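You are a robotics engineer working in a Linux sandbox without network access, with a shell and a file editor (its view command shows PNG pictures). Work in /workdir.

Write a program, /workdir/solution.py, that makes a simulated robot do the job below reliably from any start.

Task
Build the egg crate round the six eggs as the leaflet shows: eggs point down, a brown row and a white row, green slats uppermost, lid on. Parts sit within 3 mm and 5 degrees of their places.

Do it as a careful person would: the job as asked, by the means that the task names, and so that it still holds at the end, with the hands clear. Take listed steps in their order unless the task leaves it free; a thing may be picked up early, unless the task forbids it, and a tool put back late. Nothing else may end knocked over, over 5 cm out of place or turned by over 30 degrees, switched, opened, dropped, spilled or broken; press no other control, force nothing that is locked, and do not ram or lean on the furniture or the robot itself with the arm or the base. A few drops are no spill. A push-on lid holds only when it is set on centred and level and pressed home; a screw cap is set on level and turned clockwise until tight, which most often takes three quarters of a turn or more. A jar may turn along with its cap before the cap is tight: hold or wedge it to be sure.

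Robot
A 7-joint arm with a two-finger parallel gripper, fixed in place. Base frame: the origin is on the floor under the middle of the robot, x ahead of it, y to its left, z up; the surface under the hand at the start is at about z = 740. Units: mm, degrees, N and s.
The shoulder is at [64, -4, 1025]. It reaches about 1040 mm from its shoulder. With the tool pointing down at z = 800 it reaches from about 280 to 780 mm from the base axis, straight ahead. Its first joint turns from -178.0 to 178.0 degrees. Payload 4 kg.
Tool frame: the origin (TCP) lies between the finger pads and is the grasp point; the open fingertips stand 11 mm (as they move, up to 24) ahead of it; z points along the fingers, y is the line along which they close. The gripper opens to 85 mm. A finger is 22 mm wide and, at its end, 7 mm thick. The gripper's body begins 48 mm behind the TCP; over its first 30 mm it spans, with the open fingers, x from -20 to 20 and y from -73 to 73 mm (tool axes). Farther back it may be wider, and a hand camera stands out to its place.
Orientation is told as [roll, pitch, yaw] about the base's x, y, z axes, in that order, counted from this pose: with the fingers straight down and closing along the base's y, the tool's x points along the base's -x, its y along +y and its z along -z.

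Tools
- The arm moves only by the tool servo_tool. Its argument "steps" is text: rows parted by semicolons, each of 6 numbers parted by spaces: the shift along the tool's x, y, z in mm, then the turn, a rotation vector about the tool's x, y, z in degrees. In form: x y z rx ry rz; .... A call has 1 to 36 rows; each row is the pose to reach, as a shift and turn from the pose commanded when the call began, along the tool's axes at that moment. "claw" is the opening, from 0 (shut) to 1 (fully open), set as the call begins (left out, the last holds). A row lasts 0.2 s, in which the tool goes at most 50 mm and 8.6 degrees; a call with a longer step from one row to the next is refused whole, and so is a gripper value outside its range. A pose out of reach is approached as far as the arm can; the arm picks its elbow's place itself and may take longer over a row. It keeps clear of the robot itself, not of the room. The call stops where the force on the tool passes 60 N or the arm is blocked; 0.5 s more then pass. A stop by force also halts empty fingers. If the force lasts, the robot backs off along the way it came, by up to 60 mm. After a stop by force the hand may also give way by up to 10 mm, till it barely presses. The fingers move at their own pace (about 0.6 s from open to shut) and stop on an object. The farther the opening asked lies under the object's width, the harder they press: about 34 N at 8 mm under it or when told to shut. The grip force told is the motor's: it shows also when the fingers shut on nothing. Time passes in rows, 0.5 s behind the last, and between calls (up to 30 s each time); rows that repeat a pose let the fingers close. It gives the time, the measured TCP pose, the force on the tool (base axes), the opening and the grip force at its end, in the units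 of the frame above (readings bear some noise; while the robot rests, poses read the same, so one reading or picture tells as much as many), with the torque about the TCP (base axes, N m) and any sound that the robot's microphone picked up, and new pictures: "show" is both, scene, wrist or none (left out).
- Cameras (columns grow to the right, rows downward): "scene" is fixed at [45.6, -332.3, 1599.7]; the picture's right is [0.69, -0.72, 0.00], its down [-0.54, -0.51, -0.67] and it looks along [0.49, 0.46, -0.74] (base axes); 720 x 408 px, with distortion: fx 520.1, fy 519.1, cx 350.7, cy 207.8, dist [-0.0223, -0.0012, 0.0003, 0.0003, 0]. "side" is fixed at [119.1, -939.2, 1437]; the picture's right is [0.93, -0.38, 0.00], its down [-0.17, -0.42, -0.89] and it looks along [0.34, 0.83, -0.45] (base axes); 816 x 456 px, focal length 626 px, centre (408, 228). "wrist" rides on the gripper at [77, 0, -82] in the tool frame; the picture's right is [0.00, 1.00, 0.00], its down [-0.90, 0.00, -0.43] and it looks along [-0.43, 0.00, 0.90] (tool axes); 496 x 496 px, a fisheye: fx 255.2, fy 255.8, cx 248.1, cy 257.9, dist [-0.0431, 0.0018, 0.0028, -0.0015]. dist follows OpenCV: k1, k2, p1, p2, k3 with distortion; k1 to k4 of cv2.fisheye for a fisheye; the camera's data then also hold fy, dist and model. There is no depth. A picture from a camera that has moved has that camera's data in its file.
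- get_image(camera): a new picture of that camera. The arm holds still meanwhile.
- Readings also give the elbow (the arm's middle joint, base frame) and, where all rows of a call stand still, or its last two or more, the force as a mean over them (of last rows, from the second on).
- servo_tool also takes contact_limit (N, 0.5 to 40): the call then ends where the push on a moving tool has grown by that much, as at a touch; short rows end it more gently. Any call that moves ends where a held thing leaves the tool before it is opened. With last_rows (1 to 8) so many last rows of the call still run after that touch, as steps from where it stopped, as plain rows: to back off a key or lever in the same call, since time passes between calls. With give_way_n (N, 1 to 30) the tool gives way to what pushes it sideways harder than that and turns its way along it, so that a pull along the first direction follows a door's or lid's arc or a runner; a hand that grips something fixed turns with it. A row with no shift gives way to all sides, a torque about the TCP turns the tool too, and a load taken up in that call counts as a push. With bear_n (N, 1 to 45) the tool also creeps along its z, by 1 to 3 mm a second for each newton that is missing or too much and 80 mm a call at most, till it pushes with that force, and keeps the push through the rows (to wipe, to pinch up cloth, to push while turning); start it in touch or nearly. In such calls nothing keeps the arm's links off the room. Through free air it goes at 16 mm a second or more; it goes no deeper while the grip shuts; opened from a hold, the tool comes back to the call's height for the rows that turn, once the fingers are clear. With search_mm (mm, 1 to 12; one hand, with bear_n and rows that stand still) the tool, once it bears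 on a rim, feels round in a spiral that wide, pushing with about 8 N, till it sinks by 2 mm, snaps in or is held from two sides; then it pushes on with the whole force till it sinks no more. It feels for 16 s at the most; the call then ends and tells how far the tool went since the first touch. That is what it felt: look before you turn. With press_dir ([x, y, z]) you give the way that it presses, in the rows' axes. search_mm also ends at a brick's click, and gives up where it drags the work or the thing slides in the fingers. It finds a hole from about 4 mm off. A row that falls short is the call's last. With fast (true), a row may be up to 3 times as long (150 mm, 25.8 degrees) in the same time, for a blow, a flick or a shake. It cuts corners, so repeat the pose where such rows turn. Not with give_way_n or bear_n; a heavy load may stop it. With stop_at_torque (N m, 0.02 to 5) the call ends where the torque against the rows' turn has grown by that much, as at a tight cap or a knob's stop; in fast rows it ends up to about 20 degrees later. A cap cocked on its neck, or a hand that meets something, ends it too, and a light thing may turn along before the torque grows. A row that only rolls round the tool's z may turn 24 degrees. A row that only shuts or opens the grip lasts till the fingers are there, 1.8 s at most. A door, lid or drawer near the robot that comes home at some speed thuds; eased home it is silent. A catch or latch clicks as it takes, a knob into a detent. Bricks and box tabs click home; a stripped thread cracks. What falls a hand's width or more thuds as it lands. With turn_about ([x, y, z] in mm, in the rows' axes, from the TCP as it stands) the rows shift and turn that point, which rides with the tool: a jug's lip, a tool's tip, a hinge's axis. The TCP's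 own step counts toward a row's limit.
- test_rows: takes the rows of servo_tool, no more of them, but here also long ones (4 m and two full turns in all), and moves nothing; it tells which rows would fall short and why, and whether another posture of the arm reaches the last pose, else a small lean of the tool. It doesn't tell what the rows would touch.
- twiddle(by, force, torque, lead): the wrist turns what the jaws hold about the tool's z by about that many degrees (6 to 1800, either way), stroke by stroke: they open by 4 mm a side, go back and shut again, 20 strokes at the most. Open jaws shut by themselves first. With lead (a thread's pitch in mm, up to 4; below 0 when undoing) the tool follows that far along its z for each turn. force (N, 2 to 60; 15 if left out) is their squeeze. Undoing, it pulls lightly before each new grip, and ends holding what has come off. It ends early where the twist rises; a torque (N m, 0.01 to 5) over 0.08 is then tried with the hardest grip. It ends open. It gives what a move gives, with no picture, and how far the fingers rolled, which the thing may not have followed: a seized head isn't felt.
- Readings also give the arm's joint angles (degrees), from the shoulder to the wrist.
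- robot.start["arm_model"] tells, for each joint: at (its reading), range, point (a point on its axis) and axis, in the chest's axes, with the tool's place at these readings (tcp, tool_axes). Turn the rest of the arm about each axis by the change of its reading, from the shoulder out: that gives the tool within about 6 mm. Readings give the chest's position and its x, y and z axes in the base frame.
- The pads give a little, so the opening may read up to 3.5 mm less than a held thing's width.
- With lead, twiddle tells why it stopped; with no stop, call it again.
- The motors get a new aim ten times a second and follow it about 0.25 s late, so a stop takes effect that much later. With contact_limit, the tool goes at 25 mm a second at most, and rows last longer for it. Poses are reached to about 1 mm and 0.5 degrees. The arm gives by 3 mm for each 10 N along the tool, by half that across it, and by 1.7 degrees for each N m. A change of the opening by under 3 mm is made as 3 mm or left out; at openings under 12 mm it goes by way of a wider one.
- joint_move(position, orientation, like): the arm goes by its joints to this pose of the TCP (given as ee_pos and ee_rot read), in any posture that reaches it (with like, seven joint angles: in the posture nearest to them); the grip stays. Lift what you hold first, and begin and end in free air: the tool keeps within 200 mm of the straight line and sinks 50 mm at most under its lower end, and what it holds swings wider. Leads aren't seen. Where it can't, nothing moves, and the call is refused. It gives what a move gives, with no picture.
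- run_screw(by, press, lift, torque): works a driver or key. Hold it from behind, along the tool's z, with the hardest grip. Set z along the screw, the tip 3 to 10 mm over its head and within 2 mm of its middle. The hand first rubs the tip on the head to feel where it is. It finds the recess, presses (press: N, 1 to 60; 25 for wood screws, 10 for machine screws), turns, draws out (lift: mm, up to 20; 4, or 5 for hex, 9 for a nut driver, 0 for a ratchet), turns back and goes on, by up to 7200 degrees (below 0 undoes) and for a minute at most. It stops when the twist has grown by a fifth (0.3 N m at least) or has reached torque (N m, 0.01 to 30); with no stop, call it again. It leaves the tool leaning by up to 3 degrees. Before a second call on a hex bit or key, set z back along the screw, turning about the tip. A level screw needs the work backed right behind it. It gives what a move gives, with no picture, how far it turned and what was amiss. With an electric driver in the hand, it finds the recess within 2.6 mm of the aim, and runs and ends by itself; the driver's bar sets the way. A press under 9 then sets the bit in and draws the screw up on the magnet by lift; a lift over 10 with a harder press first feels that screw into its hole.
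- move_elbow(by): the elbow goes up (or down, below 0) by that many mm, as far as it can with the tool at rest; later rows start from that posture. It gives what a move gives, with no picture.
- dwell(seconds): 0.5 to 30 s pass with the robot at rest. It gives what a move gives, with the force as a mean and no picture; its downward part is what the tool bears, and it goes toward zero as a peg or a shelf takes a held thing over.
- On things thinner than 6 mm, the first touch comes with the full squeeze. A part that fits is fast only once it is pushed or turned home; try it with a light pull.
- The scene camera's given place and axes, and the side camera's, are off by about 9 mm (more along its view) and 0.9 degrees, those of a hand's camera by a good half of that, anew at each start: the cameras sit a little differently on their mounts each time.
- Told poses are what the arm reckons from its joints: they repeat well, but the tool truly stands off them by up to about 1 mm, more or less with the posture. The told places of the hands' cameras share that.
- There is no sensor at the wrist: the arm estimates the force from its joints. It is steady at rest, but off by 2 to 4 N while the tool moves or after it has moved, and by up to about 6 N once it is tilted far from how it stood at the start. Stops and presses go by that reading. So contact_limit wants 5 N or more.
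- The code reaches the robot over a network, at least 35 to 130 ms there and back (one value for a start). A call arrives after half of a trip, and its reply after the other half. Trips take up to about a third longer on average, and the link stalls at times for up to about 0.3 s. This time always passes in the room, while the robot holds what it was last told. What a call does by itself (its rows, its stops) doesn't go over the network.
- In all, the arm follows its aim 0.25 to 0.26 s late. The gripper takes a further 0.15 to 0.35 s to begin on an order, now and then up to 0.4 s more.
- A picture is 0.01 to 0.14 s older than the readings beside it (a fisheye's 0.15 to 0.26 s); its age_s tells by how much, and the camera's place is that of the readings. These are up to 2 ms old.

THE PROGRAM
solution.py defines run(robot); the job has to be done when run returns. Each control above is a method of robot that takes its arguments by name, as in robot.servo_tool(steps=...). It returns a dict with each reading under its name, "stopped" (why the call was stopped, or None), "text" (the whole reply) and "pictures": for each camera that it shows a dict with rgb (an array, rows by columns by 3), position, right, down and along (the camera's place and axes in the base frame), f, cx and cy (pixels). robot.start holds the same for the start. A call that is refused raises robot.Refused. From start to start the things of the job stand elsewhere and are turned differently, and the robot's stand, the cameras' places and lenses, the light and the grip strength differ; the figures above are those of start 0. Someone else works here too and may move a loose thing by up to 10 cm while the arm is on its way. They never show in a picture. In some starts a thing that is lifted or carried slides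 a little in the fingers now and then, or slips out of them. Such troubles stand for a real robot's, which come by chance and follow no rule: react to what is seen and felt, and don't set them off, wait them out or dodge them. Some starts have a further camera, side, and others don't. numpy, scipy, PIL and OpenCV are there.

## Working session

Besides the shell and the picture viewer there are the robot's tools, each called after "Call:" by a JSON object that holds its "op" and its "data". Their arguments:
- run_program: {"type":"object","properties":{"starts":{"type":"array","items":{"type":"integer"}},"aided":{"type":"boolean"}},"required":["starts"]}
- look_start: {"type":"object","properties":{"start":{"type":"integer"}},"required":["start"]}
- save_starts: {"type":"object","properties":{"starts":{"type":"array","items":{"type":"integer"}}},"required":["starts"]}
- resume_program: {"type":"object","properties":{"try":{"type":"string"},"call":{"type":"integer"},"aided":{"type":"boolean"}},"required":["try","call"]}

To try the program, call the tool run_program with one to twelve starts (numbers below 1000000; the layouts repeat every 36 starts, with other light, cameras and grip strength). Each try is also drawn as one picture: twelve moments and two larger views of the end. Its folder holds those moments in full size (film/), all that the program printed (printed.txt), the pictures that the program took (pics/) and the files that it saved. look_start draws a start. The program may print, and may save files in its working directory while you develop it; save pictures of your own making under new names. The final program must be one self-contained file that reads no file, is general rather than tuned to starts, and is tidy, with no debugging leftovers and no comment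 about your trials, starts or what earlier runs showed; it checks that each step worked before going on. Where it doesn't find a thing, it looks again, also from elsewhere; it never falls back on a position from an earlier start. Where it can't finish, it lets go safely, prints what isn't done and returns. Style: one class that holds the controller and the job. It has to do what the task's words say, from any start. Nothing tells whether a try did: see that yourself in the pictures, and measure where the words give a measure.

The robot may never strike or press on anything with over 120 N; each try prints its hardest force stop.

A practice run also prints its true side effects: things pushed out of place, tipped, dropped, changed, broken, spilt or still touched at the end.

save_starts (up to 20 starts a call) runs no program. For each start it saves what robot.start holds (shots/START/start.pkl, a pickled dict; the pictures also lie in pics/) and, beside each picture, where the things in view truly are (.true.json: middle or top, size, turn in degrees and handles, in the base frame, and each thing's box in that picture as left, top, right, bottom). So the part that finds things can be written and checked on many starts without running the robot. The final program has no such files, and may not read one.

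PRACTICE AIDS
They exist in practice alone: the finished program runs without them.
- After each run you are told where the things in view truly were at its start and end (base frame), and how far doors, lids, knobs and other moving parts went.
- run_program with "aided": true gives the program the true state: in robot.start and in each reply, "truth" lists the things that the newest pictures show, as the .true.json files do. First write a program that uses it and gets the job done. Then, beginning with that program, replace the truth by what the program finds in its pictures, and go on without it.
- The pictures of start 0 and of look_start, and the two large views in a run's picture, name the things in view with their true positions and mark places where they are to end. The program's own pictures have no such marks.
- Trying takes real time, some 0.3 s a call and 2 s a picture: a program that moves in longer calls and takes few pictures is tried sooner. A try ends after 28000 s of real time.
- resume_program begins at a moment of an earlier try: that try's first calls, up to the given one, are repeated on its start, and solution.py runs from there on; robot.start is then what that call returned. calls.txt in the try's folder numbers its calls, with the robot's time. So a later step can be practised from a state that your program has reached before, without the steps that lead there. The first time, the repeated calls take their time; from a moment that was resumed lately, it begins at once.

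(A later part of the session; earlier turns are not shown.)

```bash
cd /workdir; for s in 144 110 114 131; do echo "## $s"; grep -E "TROUBLE|FAILED|FOUND|DROP|PLAN|OK|LEANT" runs/040_start$s/dbg.txt | sed -E 's/; the commanded.*//; s/ +/ /g; s/\| err.*//; s/ t [0-9.]+$//' | cut -c1-120 | awk '/FOUND at/{printf "   -> %s\n",$0; next}{print}' | paste -sd'\n' | sed -z 's/\n   -> FOUND at/ @/g' | head -34; done
```

```text
## 144
DROP brown egg [ 513. -166. 789.] 100.0
TROUBLE brown egg dropped 101.4 [513.4, -165.9, 836.9]
FOUND brown egg drop1 0.95/165 [ 501. -149. 776.] tilt 59 pitch -58  @ None True
PLAN faces w 43/59 (yaw 101 tilt 20 cam 0.3 strain 0.68) -> (yaw -121 tilt 39 cam -0.6 strain 0.41) [ 503. -154. 749.] u
FOUND brown egg drop2 0.88/151 [ 502. -155. 776.] tilt 4 pitch -4  @ egg tray False
OK brown egg 228.1
DROP brown egg [ 570. -101. 775.] 245.0
TROUBLE brown egg dropped 246.4 [569.8, -101.0, 823.9]
FOUND brown egg drop3 0.94/152 [ 566. -124. 777.] tilt 47 pitch -47  @ egg tray False
TROUBLE brown egg it does not stay upright 387.7 [569.5, -115.0, 832.5]
TROUBLE brown egg it does not stay upright 519.8 [571.0, -111.4, 832.2]
TROUBLE brown egg it does not stay upright 654.1 [572.4, -107.5, 833.3]
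TROUBLE brown egg it does not stay upright 784.6 [573.0, -104.9, 833.3]
TROUBLE brown egg it does not stay upright 926.1 [573.4, -102.0, 833.7]
TROUBLE brown egg it does not stay upright 1072.0 [574.8, -100.9, 833.5]
TROUBLE brown egg it does not stay upright 1217.1 [575.6, -97.8, 833.4]
FAILED the brown egg could not be set in
DROP brown egg [659. -75. 801.] 1242.9
TROUBLE brown egg dropped 1244.2 [659.8, -76.1, 849.5]
FOUND brown egg drop4 0.91/174 [ 639. -105. 781.] tilt 103 pitch -65  @ None True
PLAN faces w 50/66 (yaw 102 tilt 10 cam 0.2 strain 0.52) -> (yaw 131 tilt 21 cam 0.3 strain 0.45) [645. -36. 778.] up [-
FOUND brown egg drop5 0.92/164 [ 575. -103. 776.] tilt 45 pitch -44  @ None True
PLAN faces w 44/60 (yaw 86 tilt 20 cam -0.3 strain 0.51) -> (yaw 128 tilt 26 cam 0.4 strain 0.51) [643. -64. 750.] up [0
TROUBLE again the arm stopped in row 18: the held thing left the tool
TROUBLE again it has slipped out of the fingers
FOUND brown egg drop6 0.82/168 [641. -63. 776.] tilt 84 pitch -81  @ None True
PLAN faces w 43/59 (yaw 91 tilt 30 cam -0.5 strain 0.57) -> (yaw 87 tilt 54 cam 0.8 strain 0.84) [643. -64. 750.] up [0.
FOUND brown egg drop7 0.95/138 [643. -63. 777.] tilt 6 pitch 4  @ egg tray False
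OK brown egg 1468.6
DROP white egg [ 546. -192. 783.] 1483.4
TROUBLE white egg dropped 1485.0 [546.6, -192.2, 831.6]
FOUND white egg drop8 0.94/147 [ 539. -207. 777.] tilt 43 pitch -41  @ egg tray False
TROUBLE white egg it does not stay upright 1628.2 [543.7, -197.7, 832.2]
TROUBLE white egg it does not stay upright 1761.8 [545.3, -189.1, 832.6]
## 110
DROP brown egg [ 746. -101. 786.] 103.8
TROUBLE brown egg dropped 105.3 [746.1, -100.8, 834.8]
FOUND brown egg drop1 0.92/137 [752. -87. 777.] tilt 47 pitch -47  @ egg tray False
OK brown egg 197.7
DROP brown egg [679. -50. 781.] 214.0
TROUBLE brown egg dropped 215.3 [679.6, -50.1, 830.3]
FOUND brown egg drop2 0.87/123 [679. -50. 787.] tilt 4 pitch 4  @ None True
PLAN faces w 43/59 (yaw -178 tilt 10 cam 0.2 strain 0.34) -> (yaw 132 tilt 14 cam 0.2 strain 0.35) [676. -69. 748.] up [
FOUND brown egg drop3 0.99/135 [676. -69. 776.] tilt 6 pitch 6  @ egg tray False
OK brown egg 329.5
DROP brown egg [ 815. -123. 802.] 343.8
TROUBLE brown egg dropped 345.2 [810.7, -123.8, 853.9]
FOUND brown egg drop4 0.93/180 [835. -30. 763.] tilt 99 pitch 27  @ None True
PLAN faces w 47/63 (yaw -122 tilt 30 cam 0.5 strain 0.95) -> (yaw -167 tilt 23 cam 0.4 strain 0.67) [842. -97. 777.] up 
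FOUND brown egg drop5 0.90/156 [ 821. -115. 775.] tilt 88 pitch -88  @ None True
PLAN faces w 43/59 (yaw 40 tilt 30 cam -0.5 strain 0.86) -> (yaw 132 tilt 58 cam 0.8 strain 0.93) [ 821. -116. 749.] up 
FOUND brown egg drop6 0.84/125 [ 820. -117. 777.] tilt 5 pitch 1  @ egg tray False
OK brown egg 544.0
DROP white egg [ 650. -154. 803.] 559.6
TROUBLE white egg dropped 561.0 [650.6, -153.8, 851.8]
FOUND white egg drop7 0.83/149 [ 656. -136. 777.] tilt 47 pitch -42  @ egg tray False
TROUBLE white egg it does not stay upright 704.1 [653.8, -142.3, 832.3]
TROUBLE white egg it does not stay upright 839.6 [651.3, -146.7, 832.5]
TROUBLE white egg it does not stay upright 974.8 [649.4, -153.4, 832.3]
TROUBLE white egg it does not stay upright 1110.7 [646.8, -162.2, 832.6]
TROUBLE white egg it does not stay upright 1246.2 [646.2, -165.2, 832.9]
TROUBLE white egg it does not stay upright 1381.5 [645.0, -169.3, 832.8]
TROUBLE white egg it does not stay upright 1516.9 [644.6, -170.0, 832.1]
FAILED the white egg could not be set in
DROP white egg [ 715. -159. 786.] 1544.0
TROUBLE white egg dropped 1545.4 [715.6, -159.2, 834.7]
FOUND white egg drop8 0.91/166 [ 715. -161. 787.] tilt 1 pitch -1  @ None True
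PLAN faces w 43/59 (yaw -158 tilt 20 cam 0.3 strain 0.40) -> (yaw 126 tilt 20 cam 0.3 strain 0.44) [ 719. -185. 748.] up
FOUND white egg drop9 0.97/144 [ 719. -186. 776.] tilt 11 pitch 10  @ egg tray False
## 114
DROP brown egg [ 719. -114. 787.] 105.7
TROUBLE brown egg dropped 107.2 [718.9, -113.8, 836.4]
FOUND brown egg drop1 0.40/156 [699. -61. 784.] tilt 65 pitch -64 
FOUND brown egg drop2 0.09/122 [776. 322. 759.] tilt 8 pitch -3 
FOUND brown egg drop3 0.16/136 [732. 108. 801.] tilt 111 pitch -23 
FOUND brown egg drop4 0.15/144 [740. 270. 790.] tilt 39 pitch 23 
FOUND brown egg drop5 0.09/123 [776. 323. 765.] tilt 174 pitch -1 
FOUND brown egg drop6 0.84/156 [706. -60. 761.] tilt 73 pitch -65  @ None True
PLAN faces w 43/59 (yaw 37 tilt 10 cam -0.2 strain 0.96) -> (yaw 99 tilt 63 cam 0.9 strain 1.00) [ 705. -113. 748.] up [
FOUND brown egg drop7 0.98/144 [ 703. -111. 776.] tilt 7 pitch 2  @ egg tray False
OK brown egg 318.5
DROP brown egg [ 552. -126. 779.] 334.8
TROUBLE brown egg dropped 336.2 [552.9, -126.3, 828.0]
FOUND brown egg drop8 0.99/142 [ 554. -137. 776.] tilt 8 pitch 6  @ egg tray False
OK brown egg 411.2
DROP brown egg [ 614. -126. 774.] 425.4
TROUBLE brown egg dropped 427.1 [613.0, -126.1, 823.4]
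FOUND brown egg drop9 0.93/169 [632. -66. 763.] tilt 102 pitch -67  @ None True
PLAN faces w 43/51 (yaw 171 tilt nan cam -0.0 strain 0.35) -> (yaw 129 tilt 12 cam 0.2 strain 0.41) [ 612. -103. 776.] u
FOUND brown egg drop10 0.94/161 [ 630. -123. 775.] tilt 83 pitch -76  @ None True
PLAN faces w 43/59 (yaw 133 tilt 20 cam -0.3 strain 0.82) -> (yaw 69 tilt 63 cam 0.9 strain 0.99) [ 630. -124. 748.] up 
FOUND brown egg drop11 0.95/145 [ 630. -124. 776.] tilt 6 pitch -6  @ egg tray False
OK brown egg 606.1
DROP white egg [ 566. -236. 778.] 621.8
TROUBLE white egg dropped 623.5 [564.6, -235.3, 827.6]
FOUND white egg drop12 0.89/161 [ 566. -236. 787.] tilt 2 pitch 1  @ None True
PLAN faces w 43/59 (yaw 161 tilt 0 cam -0.0 strain 0.26) -> (yaw 129 tilt 2 cam 0.0 strain 0.26) [ 567. -212. 748.] up [
FOUND white egg drop13 0.95/142 [ 566. -213. 777.] tilt 4 pitch 4  @ egg tray False
TROUBLE white egg it has slipped out of the fingers 727.0 [565.3, -211.6, 862.8]
FOUND white egg drop14 0.84/148 [ 564. -211. 776.] tilt 86 pitch -75  @ None True
PLAN faces w 43/59 (yaw -119 tilt 20 cam -0.3 strain 0.52) -> (yaw -171 tilt 16 cam -0.3 strain 0.54) [ 594. -208. 776.]
FOUND white egg drop15 0.89/158 [ 566. -215. 776.] tilt 83 pitch 30  @ None True
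PLAN faces w 43/59 (yaw -167 tilt 30 cam 0.5 strain 0.74) -> (yaw -81 tilt 53 cam -0.8 strain 0.77) [ 567. -212. 748.] u
FOUND white egg drop16 0.91/146 [ 565. -212. 776.] tilt 6 pitch -5  @ egg tray False
## 131
DROP brown egg [ 531. -186. 790.] 102.3
TROUBLE brown egg dropped 103.7 [531.2, -186.6, 839.1]
FOUND brown egg drop1 0.88/146 [ 555. -152. 780.] tilt 97 pitch -75  @ None True
PLAN faces w 43/59 (yaw -139 tilt 20 cam -0.3 strain 0.38) -> (yaw -144 tilt 13 cam -0.2 strain 0.36) [ 519. -193. 776.]
FOUND brown egg drop2 0.88/169 [ 540. -178. 776.] tilt 97 pitch 32  @ None True
PLAN faces w 43/59 (yaw -146 tilt 20 cam -0.3 strain 0.37) -> (yaw -144 tilt 13 cam -0.2 strain 0.36) [ 519. -193. 776.]
FOUND brown egg drop3 0.81/157 [ 542. -178. 776.] tilt 92 pitch -88  @ None True
PLAN faces w 44/60 (yaw 51 tilt 40 cam 0.6 strain 0.91) -> (yaw -54 tilt 54 cam -0.8 strain 0.99) [ 542. -177. 748.] up 
FOUND brown egg drop4 0.88/146 [ 541. -176. 776.] tilt 4 pitch 1  @ egg tray False
OK brown egg 362.8
DROP brown egg [672. -97. 803.] 378.7
TROUBLE brown egg dropped 379.9 [672.4, -97.1, 851.4]
FOUND brown egg drop5 0.86/144 [598. -42. 762.] tilt 79 pitch 46  @ None True
PLAN faces w 43/59 (yaw -175 tilt 0 cam 0.0 strain 0.25) -> (yaw 96 tilt 11 cam -0.2 strain 0.60) [662. -60. 776.] up [-
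FOUND brown egg drop6 0.85/150 [665. -87. 775.] tilt 83 pitch 35  @ None True
PLAN faces w 44/60 (yaw 112 tilt 30 cam -0.5 strain 0.95) -> (yaw 98 tilt 55 cam 0.8 strain 0.76) [665. -87. 748.] up [0
FOUND brown egg drop7 0.96/124 [664. -87. 776.] tilt 4 pitch -2  @ egg tray False
OK brown egg 549.5
DROP brown egg [ 591. -122. 789.] 563.1
TROUBLE brown egg dropped 564.5 [591.6, -122.2, 837.4]
FOUND brown egg drop8 0.92/177 [ 641. -123. 779.] tilt 82 pitch -80  @ None True
PLAN faces w 43/59 (yaw 139 tilt 20 cam -0.3 strain 0.90) -> (yaw 67 tilt 62 cam 0.9 strain 0.97) [ 604. -133. 748.] up 
FOUND brown egg drop9 0.94/154 [ 603. -133. 776.] tilt 5 pitch -5  @ egg tray False
OK brown egg 685.5
DROP white egg [ 598. -221. 783.] 700.8
TROUBLE white egg dropped 702.2 [597.9, -221.0, 832.1]
FOUND white egg drop10 0.87/150 [ 598. -222. 787.] tilt 3 pitch 2  @ None True
PLAN faces w 43/59 (yaw 172 tilt 0 cam -0.0 strain 0.38) -> (yaw 127 tilt 3 cam 0.0 strain 0.30) [ 588. -240. 748.] up [
FOUND white egg drop11 0.88/130 [ 587. -240. 776.] tilt 4 pitch -0  @ egg tray False
OK white egg 820.2
DROP white egg [ 637. -183. 799.] 833.6
TROUBLE white egg dropped 835.0 [637.0, -182.8, 847.0]
FOUND white egg drop12 0.91/180 [ 696. -295. 762.] tilt 85 pitch -77  @ None True
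PLAN faces w 44/60 (yaw 130 tilt 40 cam 0.6 strain 0.90) -> (yaw -115 tilt 46 cam -0.7 strain 0.58) [ 649. -194. 748.] u
```

```bash
cd /workdir && grep -E "LEFT|on top|rolled|MOVED|TROUBLE|FOUND b" runs/040_start144/dbg.txt | sed -n '/drop3/,/TROUBLE/p' | cut -c1-130 | head -16; echo; grep -E "LEFT|on top|rolled|MOVED|TROUBLE|FOUND b|OK" runs/040_start110/dbg.txt | sed -n '/drop1 /,/OK/p' | cut -c1-130 | head -16; for r in 040_start144 040_start110 040_start114 040_start131 038_start122 038_start123; do echo $r; awk '/^FOUND at|^=====|^TROUBLE/{if(s)print s; s=""} /^LEFT.*egg/{split($0,a,"|"); s=s" "int(a[2]+0.5)}' runs/$r/dbg.txt | awk '$1>12' | uniq -w3 | cut -c1-60 | paste -sd';'; done
```

```text
FOUND brown egg drop3 0.94/152 [ 566. -124.  777.] tilt 47 pitch -47 | err [ 0.3 -0.1  1.4] tilt 49 t 264.7
LEFT brown egg [  -0.     -0.     -0.01   51.75   15.73 -111.59] |45.3| 0.57 60
  on top [ 0.43  0.55  2.44 -0.1   0.   -0.09] [0.0, -0.3, 4.7] 0.15
  rolled [1.99 8.46 1.99] [-0.9, -1.7, -0.8]
LEFT brown egg [  -0.      0.     -0.05   40.3    10.2  -115.05] |34.6| 0.73 60
  on top [ 0.02  0.36  3.64 -0.1   0.   -0.01] [-0.6, -0.1, 4.0] -0.18
  rolled [2.54 8.75 1.23] [0.1, -0.6, -0.7]
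LEFT brown egg [   0.     -0.      0.11   42.68   11.04 -114.48] |36.8| 0.65 60
  on top [ 0.23  0.    1.82  0.2  -0.1   0.09] [-0.9, -0.6, 4.2] 0.77
  rolled [2.48 8.71 1.57] [0.2, -0.6, 0.8]
LEFT brown egg [   0.     -0.      0.09   42.62   11.4  -114.41] |36.8| 0.65 60
  on top [0.83 0.38 2.27 0.2  0.   0.13] [0.4, -0.3, 2.9] 0.56
  rolled [2.41 8.73 1.58] [1.0, -1.8, -0.7]
LEFT brown egg [   0.     -0.      0.09   42.55   10.68 -114.57] |36.6| 0.67 60
  on top [ 0.99  0.56  2.51 -0.1   0.   -0.02] [0.4, -2.0, 4.0] 0.09
  rolled [2.56 8.69 1.54] [0.1, -1.9, -0.8]

FOUND brown egg drop1 0.92/137 [752. -87. 777.] tilt 47 pitch -47 | err [ 1.2  0.3 -0. ] tilt 45 t 125.6
LEFT brown egg [  0.    -0.     0.21 -30.82  37.44  73.12] |45.0| 0.87 60
  on top [ 1.02 -0.41  0.83  0.1   0.2   0.09] [-1.1, -0.9, 3.7] 1.68
  rolled [-4.29 -7.57  1.95] [0.1, 0.3, 0.9]
LEFT brown egg [  0.     0.     0.   -24.21  26.57  75.51] |33.3| 0.95 60
  on top [ 0.83 -0.2   0.35  0.1   0.1  -0.18] [0.2, 0.1, 2.0] 2.13
  rolled [-4.08 -8.22  1.32] [-0.8, 1.1, 1.2]
LEFT brown egg [ 0.   -0.   -0.15 -9.5  15.2  76.8 ] |16.6| 0.85 60
  on top [ 1.47 -0.23  0.61  0.1   0.1  -0.15] [0.8, -0.6, 2.6] 1.91
  rolled [-5.75 -7.64  0.06] [-0.9, 0.5, 2.7]
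LEFT brown egg [ 0.   -0.   -0.23 -0.04 -0.04 77.38] |0.0| 0.87 60
LEFT brown egg [ 0.    0.   -0.18  0.25  0.04  0.  ] |0.3| 1.0 60
OK brown egg 197.7
040_start144
 45 35 37 37 37 36 36 36 36; 35 36 35 34 35 35 35 34 35; 34 35 37 35 33 35 35 34 35; 35 33 36 34 35 34 34 34 33; 32 35 34 33 33 34 34 34 33; 31 33 33 32 33 32 33 32 32; 44 38 40 38 42 42 42 42 41; 41 42 42 42 42 42 42 42 42; 42 41 42 41 42 42 42 42 42; 40 42 41 41 42 42 42 42 42; 41 42 41 42 41 42 42 42 42; 42 43 42 42 41 42 42 42 42; 25 9 1; 20 13 2
040_start110
 45 33 17 0 0; 48 50 49 48 48 48 47 46 46; 45 45 45 44 44 43 44 43 44; 42 47 43 43 44 43 43 43 43; 43 43 43 44 42 43 42 43 42; 44 43 44 43 43 44 44 45 44; 43 41 41 40 39 39 38 38 39; 41 39 43 38 42 44 40 40 38; 39 42 42 41 39 30 25 24 31; 37 27 27 28 29 30 28 26 29; 32 32 31 28; 38
040_start114
 27 11 0 1; 39 42 40 42 41 42 41 40 41; 41 41 41 39 43 42 41 41
040_start131

038_start122
 16 9 0 1
038_start123
 22 10 0 4 1
```

```bash
cd /workdir && wc -l src/*.py && cat build.sh && cat st.sh && ls | head -100
```

```text
   432 src/a_core.py
   216 src/b_models.py
   832 src/c_job.py
   316 src/c_lost.py
    76 src/d_end.py
    58 src/z_dev.py
  1930 total
cd /workdir; cat src/a_core.py src/b_models.py src/c_job.py src/c_lost.py src/d_end.py src/z_dev.py $1 > solution.py; python3 -m pyflakes solution.py 2>/dev/null; python3 -c "import ast;ast.parse(open('solution.py').read())"
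for d in runs/$1_start*; do echo "## ${d#runs/}"; grep -E "${3:-TROUBLE|LEANT|SOUND|FAILED|SLIDE|LATE|MOVED|CAUGHT|FOUND [^a]|DROP|PLAN|NUDGE|Error}" $d/dbg.txt | sed 's/; the commanded pose is now the measured one//' | grep -v 'TROUBLE.*dropped' | cut -c1-${2:-130} | uniq -w 40; done
base.py
build.sh
cal0.npy
cal0b.npy
cal1.py
cal2.py
cam.py
dev.py
e1.py
e10.py
e11.py
e12.py
e13.py
e14.py
e15.py
e16.py
e17.py
e18.py
e19.py
e2.py
e20.py
e21.py
e22.py
e23.py
e24.py
e25.py
e26.py
e27.py
e28.py
e29.py
e3.py
e30.py
e31.py
e32.py
e33.py
e34.py
e35.py
e36.py
e37.py
e4.py
e5.py
e6.py
e7.py
e8.py
e9.py
egst.py
m0.npy
mont.py
off.py
ov.py
pics
r1.py
r2.py
r3.py
r4.py
raw.py
runs
shots
solution.py
src
src_bak1
src_bak10
src_bak2
src_bak3
src_bak4
src_bak5
src_bak6
src_bak7
src_bak8
src_bak9
st.sh
start0
strip.py
sub.py
t1.py
t10.py
t11.py
t2.py
t3.py
t4.py
t5.py
t6.py
t7.py
t8.py
t9.py
tab.py
u1.py
u2.py
u3.py
u4.py
u5.py
u6.py
u7.py
u8.py
v
x1.py
x10.py
x11.py
x12.py
x13.py
```

```bash
cd /workdir && sed -n 1,420p src/c_job.py
```

```text
# ---------------------------------------------------------------- the job

# How far each of x, y, z, roll, pitch and yaw may be expected to be off in a fit.
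STANDING, IN_SLOT, SET_IN = (4, 4, 0.5, 0.1, 0.1, 2), (0.5, 0.7, 0.1, 0.1, 0.1, 0.4), (1, 1, 3, 0.3, 1.5, 0.5)
IN_HAND, SLID, ASKEW = (1, 0.5, 0.3, 0.2, 0.2, 0.3), (3, 0.5, 3, 0.3, 2, 0.5), (2, 1.5, 0.1, 5, 0.1, 0.4)
LEANING, ON_TABLE = (0.01, 0.01, 0.5, 10, 10, 0.01), (1, 1, 0.1, 0.1, 0.1, 0.5)
UNCALIBRATED, FALLEN, FALLEN_EGG = (8, 8, 15, 1.5, 1.5, 3), (6, 6, 6, 12, 6, 4), (6, 6, 6, 20, 20, 0.01)
FLAT, AS_FOUND, FIXED = (3, 0.01, 3, 0.01, 3, 0.01), (0.7, 0.7, 0.7, 0.03, 0.03, 0.03), (0.01,) * 6
# How far off, in pixels, edges are looked for in each round of a fit.
WIDE, NARROW = (6, 4, 3, 2, 1.5, 1, 1), (3, 2, 1.5, 1, 1)
LINEAR = 2.2  # the gamma that turns a picture into linear light, where blur does not shift an edge


class EggCrate:
    """The controller and the job. A step that has not worked raises RuntimeError."""

    def __init__(self, robot):
        self.robot = robot
        self.reply = robot.start
        self.aim = self.tool()
        self.told_mount = inv(self.aim) @ self.told_camera(robot.start['pictures']['wrist'])
        self.mount = self.told_mount
        self.table = TABLE
        self.views = []
        self.things = []
        self.failed = []  # tool poses for gripping or setting down that have not worked
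        self.held, self.held_width, self.held_views = None, 0, []
        self.leaflet = self.add('leaflet', LEAFLET)
        self.frame = self.add('frame', FRAME, signed=True, yaw=-90, swing=90)
        self.lid = self.add('lid', LID, yaw=-135, swing=90, width=16, place=shift(z=LID_SEAT))
        self.tray = self.add('egg tray', TRAY, signed=True, yaw=0, swing=90)
        self.eggs = [self.add('egg', EGG, self.tray, shift(x, y, EGG_FOOT), width=2 * EGG_RADIUS, pivot=EGG_PIVOT)
                     for x, y in NESTS]
        self.long_rack, long_slats = self.add_rack('long', 165, [shift(y=60), shift(y=-60)])
        self.short_rack, short_slats = self.add_rack('short', 109, [shift(x) @ ACROSS for x in (-88, 88)])
        self.slats = long_slats[:2] + short_slats[:2] + long_slats[2:] + short_slats[2:]
        self.dividers = [self.add('long divider', LONG_DIVIDER, self.long_rack, rack_slot(4), width=4, top=28, pivot=14,
                                  rim=FLOOR, place=shift(z=GROOVE), along=0, steepest=25, gap=0, notched=True)]
        self.dividers += [self.add('cross divider', CROSS_DIVIDER, self.short_rack, rack_slot(slot), width=4, top=28,
                                   pivot=14, rim=GROOVE + 14, place=shift(x, 0, GROOVE) @ ACROSS, along=22, steepest=15,
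                                   gap=0, notched=True) for slot, x in ((4, -28), (5, 28))]

    # ------------------------------------------------------------ what is where

    def add(self, name, model, parent=None, pose=None, signed=False, pivot=0, notched=False, **facts):
        """A thing; its pose counts from the hand if it is held, else from its parent or from the world."""
        self.things.append(Record(name=name, model=model, parent=parent, pose=pose, home=(parent, pose), signed=signed,
                                  pivot=pivot, notched=notched, fallen=False, done=False, **facts))
        return self.things[-1]

    def add_rack(self, size, length, sides):
        """A rack and its four slats. Plain ones are let go with a gap under them, so that the fingers miss the eggs."""
        long = size == 'long'
        rack = self.add(f'{size} rack', rack_model(length, 5 if long else 6), signed=True, yaw=-90, swing=60)
        layers = ('plain', LIGHT, FLOOR, 23 if long else 9), ('green', GREEN, FLOOR + SLAT_HEIGHT, 0)
        return rack, [self.add(f'{size} {colour} slat', slat_model(length, tone), rack, rack_slot(slot),
                               width=6, top=26, pivot=SLAT_HEIGHT / 2, rim=POST_TOP, place=shift(z=height) @ side,
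                               along=0, steepest=40 if long else 15, gap=gap)
                      for slot, ((colour, tone, height, gap), side) in enumerate(product(layers, sides))]

    def where(self, thing, tool=None):
        """A thing's pose in the world, or None if it has not been found."""
        if thing is self.held:
            return (self.tool() if tool is None else tool) @ thing.pose
        if thing.parent is None or thing.parent.pose is None:
            return None if thing.parent else thing.pose
        return thing.parent.pose @ thing.pose

    def put(self, thing, pose, tool=None):
        """Notes where a thing is in the world."""
        thing.pose = thing.pose @ inv(self.where(thing, tool)) @ pose

    def members(self, thing):
        """The thing and, for a rack or the tray, all that still stands in it."""
        return [thing] + [t for t in self.things if t.parent is thing and thing is not self.frame]

    def shape(self, thing, eye=None):
        """The model of a thing and its members; given an eye, with the eggs' outlines as seen from there."""
        members = [(t.model, np.eye(4) if t is thing else t.pose) for t in self.members(thing)]
        return joined([(egg_outline(carry(inv(pose), eye)) if model is EGG and eye is not None else model, pose)
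                       for model, pose in members])

    def others(self, thing, tool=None):
        """All else that has been found, as (model, pose)."""
        own = [id(t) for t in self.members(thing)]
        others = [(t.model, self.where(t, tool)) for t in self.things if id(t) not in own]
        return [solid for solid in others if solid[1] is not None]

    def level(self, pose, height=0.0):
        """The pose, set level at this height over the table."""
        return shift(pose[0, 3], pose[1, 3], self.table + height) @ turn(z=heading(pose))

    # ------------------------------------------------------------ moving

    def tool(self):
        """The measured pose of the tool."""
        pose = shift(*self.reply['ee_pos'])
        pose[:3, :3] = Rotation.from_euler('xyz', self.reply['ee_rot'], degrees=True).as_matrix()
        return pose @ DOWN

    def send(self, poses, **options):
        """Runs through the poses, one row each. Returns whether it stopped at a touch."""
        while poses:
            rows = []
            for pose in poses[:36]:
                rows.append(np.round(step_between(self.aim, pose), 1))
                if norm(rows[-1][3:]) > 150:
                    break
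            poses = poses[len(rows):]
            steps = '; '.join(' '.join(f'{value:.1f}' for value in row) for row in rows)
            try:
                self.reply = self.robot.servo_tool(steps=steps, **options)
            except self.robot.Refused as refusal:
                raise RuntimeError(f'a move was refused: {refusal}') from refusal
            short = 'out of reach' in self.reply['text']
            self.aim = self.tool() if self.reply['stopped'] or short else self.aim @ step_pose(rows[-1])
            dbg_call(self)
            if self.held and self.reply['grip_width'] < self.held_width - 2.5:
                self.held.pose, self.held.fallen, self.held = self.where(self.held), True, None
                raise RuntimeError('it has slipped out of the fingers')
            if self.reply['stopped']:
                if 'as much as was asked' in self.reply['stopped']:
                    return True
                raise RuntimeError(f'the arm {self.reply["stopped"]}')
            if short:
                dbg('LATE short', self.reply['text'][:700].replace('\n', ' | '))
                raise RuntimeError('the arm fell short')
        return False

    def move(self, *goals, pace=45.0, **options):
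        """Goes through the goals in free air, along straight lines, easing in and out."""
        if stretch(goals[-1]) > REACH + 4:
            raise RuntimeError('the place is out of reach')
        poses = [self.aim]
        for goal in goals:
            start = poses[-1]
            swing = wrist_roll(goal) + bearing(goal) - wrist_roll(start) - bearing(start)
            facing = shift(*-start[:3, 3]) @ start
            lean = step_between(turn(z=swing) @ facing, goal)[3:]
            way = goal[:3, 3] - start[:3, 3]
            count = int(np.ceil(np.pi / 2 * max(norm(way) / pace, np.hypot(swing, norm(lean)) / 7.5, 0.1)))
            poses += [shift(*start[:3, 3] + s * way) @ turn(z=s * swing) @ facing @ turn(*s * lean)
                      for s in (1 - np.cos(np.pi * np.arange(1, count + 1) / count)) / 2]
        poses = [pose if FOLDED < stretch(pose) < REACH + 4 else within_reach(pose) for pose in poses]
        rows = [row for a, b in zip(poses, poses[1:]) for row in rows_between(a, b, 48, 8.2)]
        self.send(rows + rows[-1:], **options)
        if norm(step_between(self.aim, self.tool())) > 2.5:
            dbg('LATE', step_between(self.aim, self.tool()), self.reply['text'][:600].replace('\n', ' | '))
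            self.send([self.aim] * 8)
        miss = step_between(self.aim, self.tool())
        dbg('move', self.aim[:3, 3], round(tool_yaw(self.aim)), 'err', miss, 'st %.0f' % stretch(self.aim), 't', self.reply['time_s'])
        if norm(miss) > 4:
            raise RuntimeError('the arm is held back')
        self.aim = self.aim @ step_pose(0.15 * miss)

    def travel(self, goal, **options):
        """Goes up, across above everything, and down to the goal."""
        if norm(step_between(self.aim, goal)) < 20:
            return self.move(goal, **options)
        height = self.table + TRAVEL_HEIGHT
        low = [pose for pose in (self.aim, goal) if pose[2, 3] < height - 3]
        self.move(*[within_reach(shift(z=height - pose[2, 3]) @ pose) for pose in low], goal, **options)

    def aloft(self, pose):
        """The tool upright and high over a pose."""
        return within_reach(shift(*pose[:2, 3], self.table + HIGH) @ turn(z=tool_yaw(pose)) @ DOWN)

    def rise(self):
        if self.aim[2, 3] < self.table + HIGH - 45:
            self.withdraw()
        self.move(self.aloft(self.aim))

    def swoop(self, goal, **options):
        """Like travel, for a hand that leans far or holds a part on end."""
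        self.rise()
        self.move(self.aloft(goal), within_reach(shift(z=40) @ goal), goal, **options)

    def unwind(self):
        """Takes the arm into its working posture, with the elbow up and the hand high over the table."""
        with suppress(RuntimeError):
            self.rise()
        for x in (520, 450, 380):
            try:
                self.reply = self.robot.joint_move(position=[x, 80, self.table + 290], orientation=[0, 10, 180],
                                                   like=[10, 20, 0, 85, 0, 65, -10])
            except self.robot.Refused:
                dbg('TROUBLE unwind')
                continue
            self.aim = self.tool()
            dbg('unwound', self.reply['joint angles'])
            return

    def withdraw(self, height=45):
        self.move(within_reach(shift(z=height) @ self.tool()), pace=15)

    def creep(self, goal, row=2.5, **options):
        """Goes straight to the goal in short rows. Returns whether it stopped at a touch."""
        return self.send(rows_between(self.aim, goal, row, 3) + [goal], **options)

    def grip(self, opening):
        """Sets the fingers; returns their width."""
        self.send([self.aim], claw=opening / FULL_OPENING)
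        return self.reply['grip_width']

    def seize(self, thing, pick, width, slack=1.5):
        """Comes down to the pick pose and shuts the fingers on a thing of this width, gently on an egg."""
        self.creep(pick, contact_limit=10)
        found = self.grip(width - 5 if thing.model is EGG else 0)
        dbg('gripped', thing.name, found, self.reply['grasp_force'], step_between(pick, self.tool()))
        if not width - 3.5 < found < width + slack or self.reply['grasp_force'] < 2:
            self.grip(width + 12)
            thing.fallen = True
            raise RuntimeError('the fingers missed it')
        # The fingers have drawn the thing into their middle plane.
        miss = step_between(pick, self.tool()) * [1, 0, 1, 0, 1, 0]
        thing.pose, thing.parent, thing.fallen = inv(pick @ step_pose(miss)) @ self.where(thing), None, False
        self.held, self.held_width, self.held_views = thing, found, []

    def release(self, opening):
        self.held.pose, self.held = self.where(self.held), None
        self.grip(opening)

    # ------------------------------------------------------------ seeing

    @staticmethod
    def told_camera(picture):
        pose = shift(*picture['position'])
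        axes = np.array([picture['right'], picture['down'], picture['along']], float).T
        pose[:3, :3] = Rotation.from_matrix(axes).as_matrix()
        return pose

    def look(self, gamma=1.0):
        """A picture from the hand camera, with the tool's pose."""
        reply = self.robot.get_image(camera='wrist')
        picture = reply['pictures']['wrist']
        tool = self.told_camera(picture) @ inv(self.told_mount)
        tool[:3, 3] = self.reply['ee_pos']
        image = (255 * (picture['rgb'] / 255) ** gamma).astype(np.float32)
        view = Record(image=cv2.GaussianBlur(image, (0, 0), 0.6), tool=tool, mask=np.ones(image.shape[:2], np.uint8),
                      hand=hand_model(round(self.reply['grip_width'])), dist=np.array(picture['dist']),
                      focal=np.array([picture['f'], picture['fy']]), centre=np.array([picture['cx'], picture['cy']]))
        dbg_view(self, view, reply)
        return view

    def viewpoint(self, target, distance, yaw, lean):
        """The tool pose from which the camera looks at a point from this far."""
        tool = turn(z=yaw) @ DOWN @ turn(y=lean)
        return shift(*(target - carry(tool @ self.mount, [0, 0, distance]))) @ tool

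    def look_at(self, point, distance, nearer=0.0, aside=0.0):
        """Takes a picture of a point from above, leaning toward the robot as far as reach demands."""
        yaw = bearing(shift(*point))
        target = point + carry(turn(z=yaw), [-0.25 * distance - nearer, aside, 0])
        poses = [self.viewpoint(target, distance, yaw - 180, lean) for lean in range(20, 60, 5)]
        self.travel(within_reach(next((pose for pose in poses if stretch(pose) < REACH - 20), poses[-1])))
        return self.look()

    def watch(self, thing, distance):
        return self.look_at(carry(self.where(thing), self.shape(thing).points).mean(0), distance)

    def measure(self, thing, views, looseness, guess=None, spreads=NARROW, tone=ANY):
        """Fits a thing to views; returns its pose and how well it fits. Nothing is noted."""
        start = self.where(thing, views[0].tool) if guess is None else guess
        pivot = shift(*inv(thing.pose)[:3, 3]) if thing is self.held else shift(z=thing.pivot)
        shots = []
        for view in views:
            camera = inv(view.tool @ self.mount)
            model = self.shape(thing, inv(camera @ start)[:3, 3])
            solids = [(view.hand, view.tool)] + self.others(thing, view.tool)
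            model = model if thing.signed or tone is None else toned(model, tone)
            shots.append((view, model, camera, [(m, camera @ p) for m, p in solids]))

        def moved(numbers):
            return start @ pivot @ step_pose(numbers) @ inv(pivot)

        result = fit(lambda x: [(view, model, camera @ moved(x), solids) for view, model, camera, solids in shots],
                     looseness, spreads)
        dbg_fit(self, thing, shots, moved(result.numbers), result)
        return Record(pose=moved(result.numbers), change=result.numbers, share=result.share, count=result.count)

    def sweep(self, thing, views, guess, span, swing, cell):
        """Searches round a guess for a thing, leaving out where the frame, the racks and the tray stand."""
        taken = [(bulk(self.shape(t)), t.pose) for t in self.things
                 if t.signed and t is not thing and t.pose is not None]
        shots = [(v, v.tool @ self.mount, [(v.hand, v.tool)] + taken) for v in views]
        return search(shots, [self.shape(thing)], guess, span, swing, cell)[0].pose

    def refit(self, thing, view, looseness=STANDING, spreads=NARROW):
        """Finds a thing that stands by itself in a view. Returns how far off it was, or None."""
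        found = self.measure(thing, [view], looseness, spreads=spreads)
        if found.share < 0.55:
            guess = self.sweep(thing, [view], self.level(thing.pose), 130, 35, 2.0)
            other = self.measure(thing, [view], looseness, guess, WIDE)
            if other.count > 40 and (other.share > found.share + 0.08 or found.count < 40):
                found = other
        if found.share < 0.37 or found.count < 40:
            return None
        off = norm(carry(found.pose, thing.model.points) - carry(thing.pose, thing.model.points)).max()
        thing.pose = found.pose if thing.fallen else self.level(found.pose, found.pose[2, 3] - self.table)
        if off > 8: dbg('MOVED', thing.name, off, thing.pose[:3, 3], self.reply['time_s'])
        return off

    def overview(self, x):
        ys = sorted((560, 230, -100), key=lambda y: abs(y - self.aim[1, 3] - 300 * np.sign(self.aim[1, 3] - 230)))
        views = []
        for y in ys:
            self.travel(within_reach(shift(x, y, self.table + 257) @ turn(z=-180) @ DOWN @ turn(y=20)))
            views.append(self.look())
        return views

    def find(self, thing, looseness=STANDING):
        """Searches the whole table for a thing and makes sure of it from close by."""
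        for x in (None, 560, 400):
            if x:
                self.views = self.overview(x)
            middle = shift(*TABLE_MIDDLE, self.table) @ turn(z=thing.yaw)
            thing.pose = self.sweep(thing, self.views, middle, TABLE_SPAN, thing.swing, 4.0)
            view = self.watch(thing, 270)
            guesses = [shift(z=z) @ thing.pose for z in {-looseness[2], 0, looseness[2]}]
            fits = [self.measure(thing, [view], looseness, guess, WIDE) for guess in guesses]
            thing.pose = max(fits, key=lambda found: found.share).pose
            if self.refit(thing, view, looseness, WIDE) is not None:
                return
        thing.pose = None
        raise RuntimeError(f'the {thing.name} is not to be seen')

    def locate(self, thing):
        """Looks at a thing where it was, and searches for it if it is not there."""
        if thing.pose is None or self.refit(thing, self.watch(thing, 300)) is None:
            self.find(thing)

    def hover(self, thing, pose, **options):
        """Goes to pose(), which depends on where a thing is, and follows the thing if it has been moved.

        Returns the picture from there.
        """
        for _ in range(5):
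            self.travel(pose(), **options)
            view = self.look()
            off = self.refit(thing, view)
            if off is not None and off < 5:
                return view
            if off is None or off > 15:
                self.locate(thing)
        raise RuntimeError(f'the {thing.name} cannot be made out')

    def calibrate(self):
        """Finds where the camera really sits on the hand, from the frame as seen from several sides."""
        frame = self.frame
        marks = np.array([(x, y, z) for x, y in PEGS for z in (FLOOR, 50)])
        self.mount = self.mount @ shift(z=frame.pose[2, 3] - self.table)
        frame.pose = self.level(frame.pose)
        sights = []
        for yaw, lean in (-180, 25), (-180, 0), (-100, 30), (-90, 0), (-15, 0), (-15, -20):
            self.travel(within_reach(self.viewpoint(carry(frame.pose, [0, 0, FLOOR]), 230, yaw, lean)))
            view = self.look()
            found = self.measure(frame, [view], UNCALIBRATED, self.sweep(frame, [view], frame.pose, 130, 35, 2.0), WIDE)
            if found.share > 0.55:
                frame.pose = self.level(found.pose)
                sights.append((view.tool, inv(view.tool @ self.mount) @ found.pose))

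        def misses(x):
            stand = frame.pose @ shift(*x[6:9]) @ turn(z=x[9])
            return np.ravel([carry(tool @ self.mount @ step_pose(x[:6]) @ seen, marks) - carry(stand, marks)
                             for tool, seen in sights])

        result = least_squares(misses, np.zeros(10)) if len(sights) >= 5 else None
        if result: dbg('calib', result.x, 'rms', np.sqrt((result.fun.reshape(len(sights), -1) ** 2).mean(1)))
        if result is None or result.fun.std() > 0.45:
            raise RuntimeError('the pictures of the frame do not agree')
        self.mount = self.mount @ step_pose(result.x[:6])
        frame.pose = frame.pose @ shift(*result.x[6:9]) @ turn(z=result.x[9])
        self.table = frame.pose[2, 3]

    def survey(self):
        self.grip(0)
        self.unwind()
        self.views = self.overview(476)
        self.find(self.frame, UNCALIBRATED)
        self.calibrate()
        for thing in (self.tray, self.long_rack, self.short_rack, self.lid):
            self.find(thing)
        self.leaflet.pose = self.sweep(self.leaflet, self.views, shift(810, 260, self.table) @ ACROSS, 200, 12, 2.0)
        self.sort_eggs()

    def sort_eggs(self):
        """Gives the three brownest eggs the near row and the others the far one."""
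        for distance in (300, 350, 400, 270):
            view = self.watch(self.tray, distance)
            if self.refit(self.tray, view) is None:
                self.find(self.tray)
                continue
            camera = view.tool @ self.mount
            spots = np.array([carry(self.where(egg), [(x, y, EGG_WAIST + 10) for x in (-6, 0, 6) for y in (-6, 0, 6)])
                              for egg in self.eggs])
            if hidden(spots.reshape(-1, 3), camera[:3, 3], [(view.hand, view.tool)]).any():
                continue
            colours = np.median(sample(view.image, project(view, carry(inv(camera), spots))), 1)
            blue = colours[:, 2] / colours[:, 0]
            order = np.argsort(blue)
            dbg('eggs', blue)
            if np.diff(blue[order]).argmax() == 2:
                self.eggs = [self.eggs[i] for i in order]
                for egg, cell, colour, name in zip(self.eggs, CELLS, colours[order], ['brown'] * 3 + ['white'] * 3):
                    egg.name, egg.colour, egg.place = f'{name} egg', colour, shift(*cell, EGG_FOOT)
                return
        raise RuntimeError('brown and white eggs cannot be told apart')

    # ------------------------------------------------------------ bringing things within reach

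    def slide(self, thing, grip, opening, way):
        """Pinches a thing that is too far to work at, and slides it over the table."""
        dbg('SLIDE', thing.name, way)
        self.hover(thing, lambda: shift(z=45) @ thing.pose @ grip, claw=opening / FULL_OPENING)
        self.creep(thing.pose @ grip, contact_limit=10)
        try:
            self.grip(0)
            self.move(shift(*way) @ self.aim, pace=10)
        finally:
            self.grip(opening)
```

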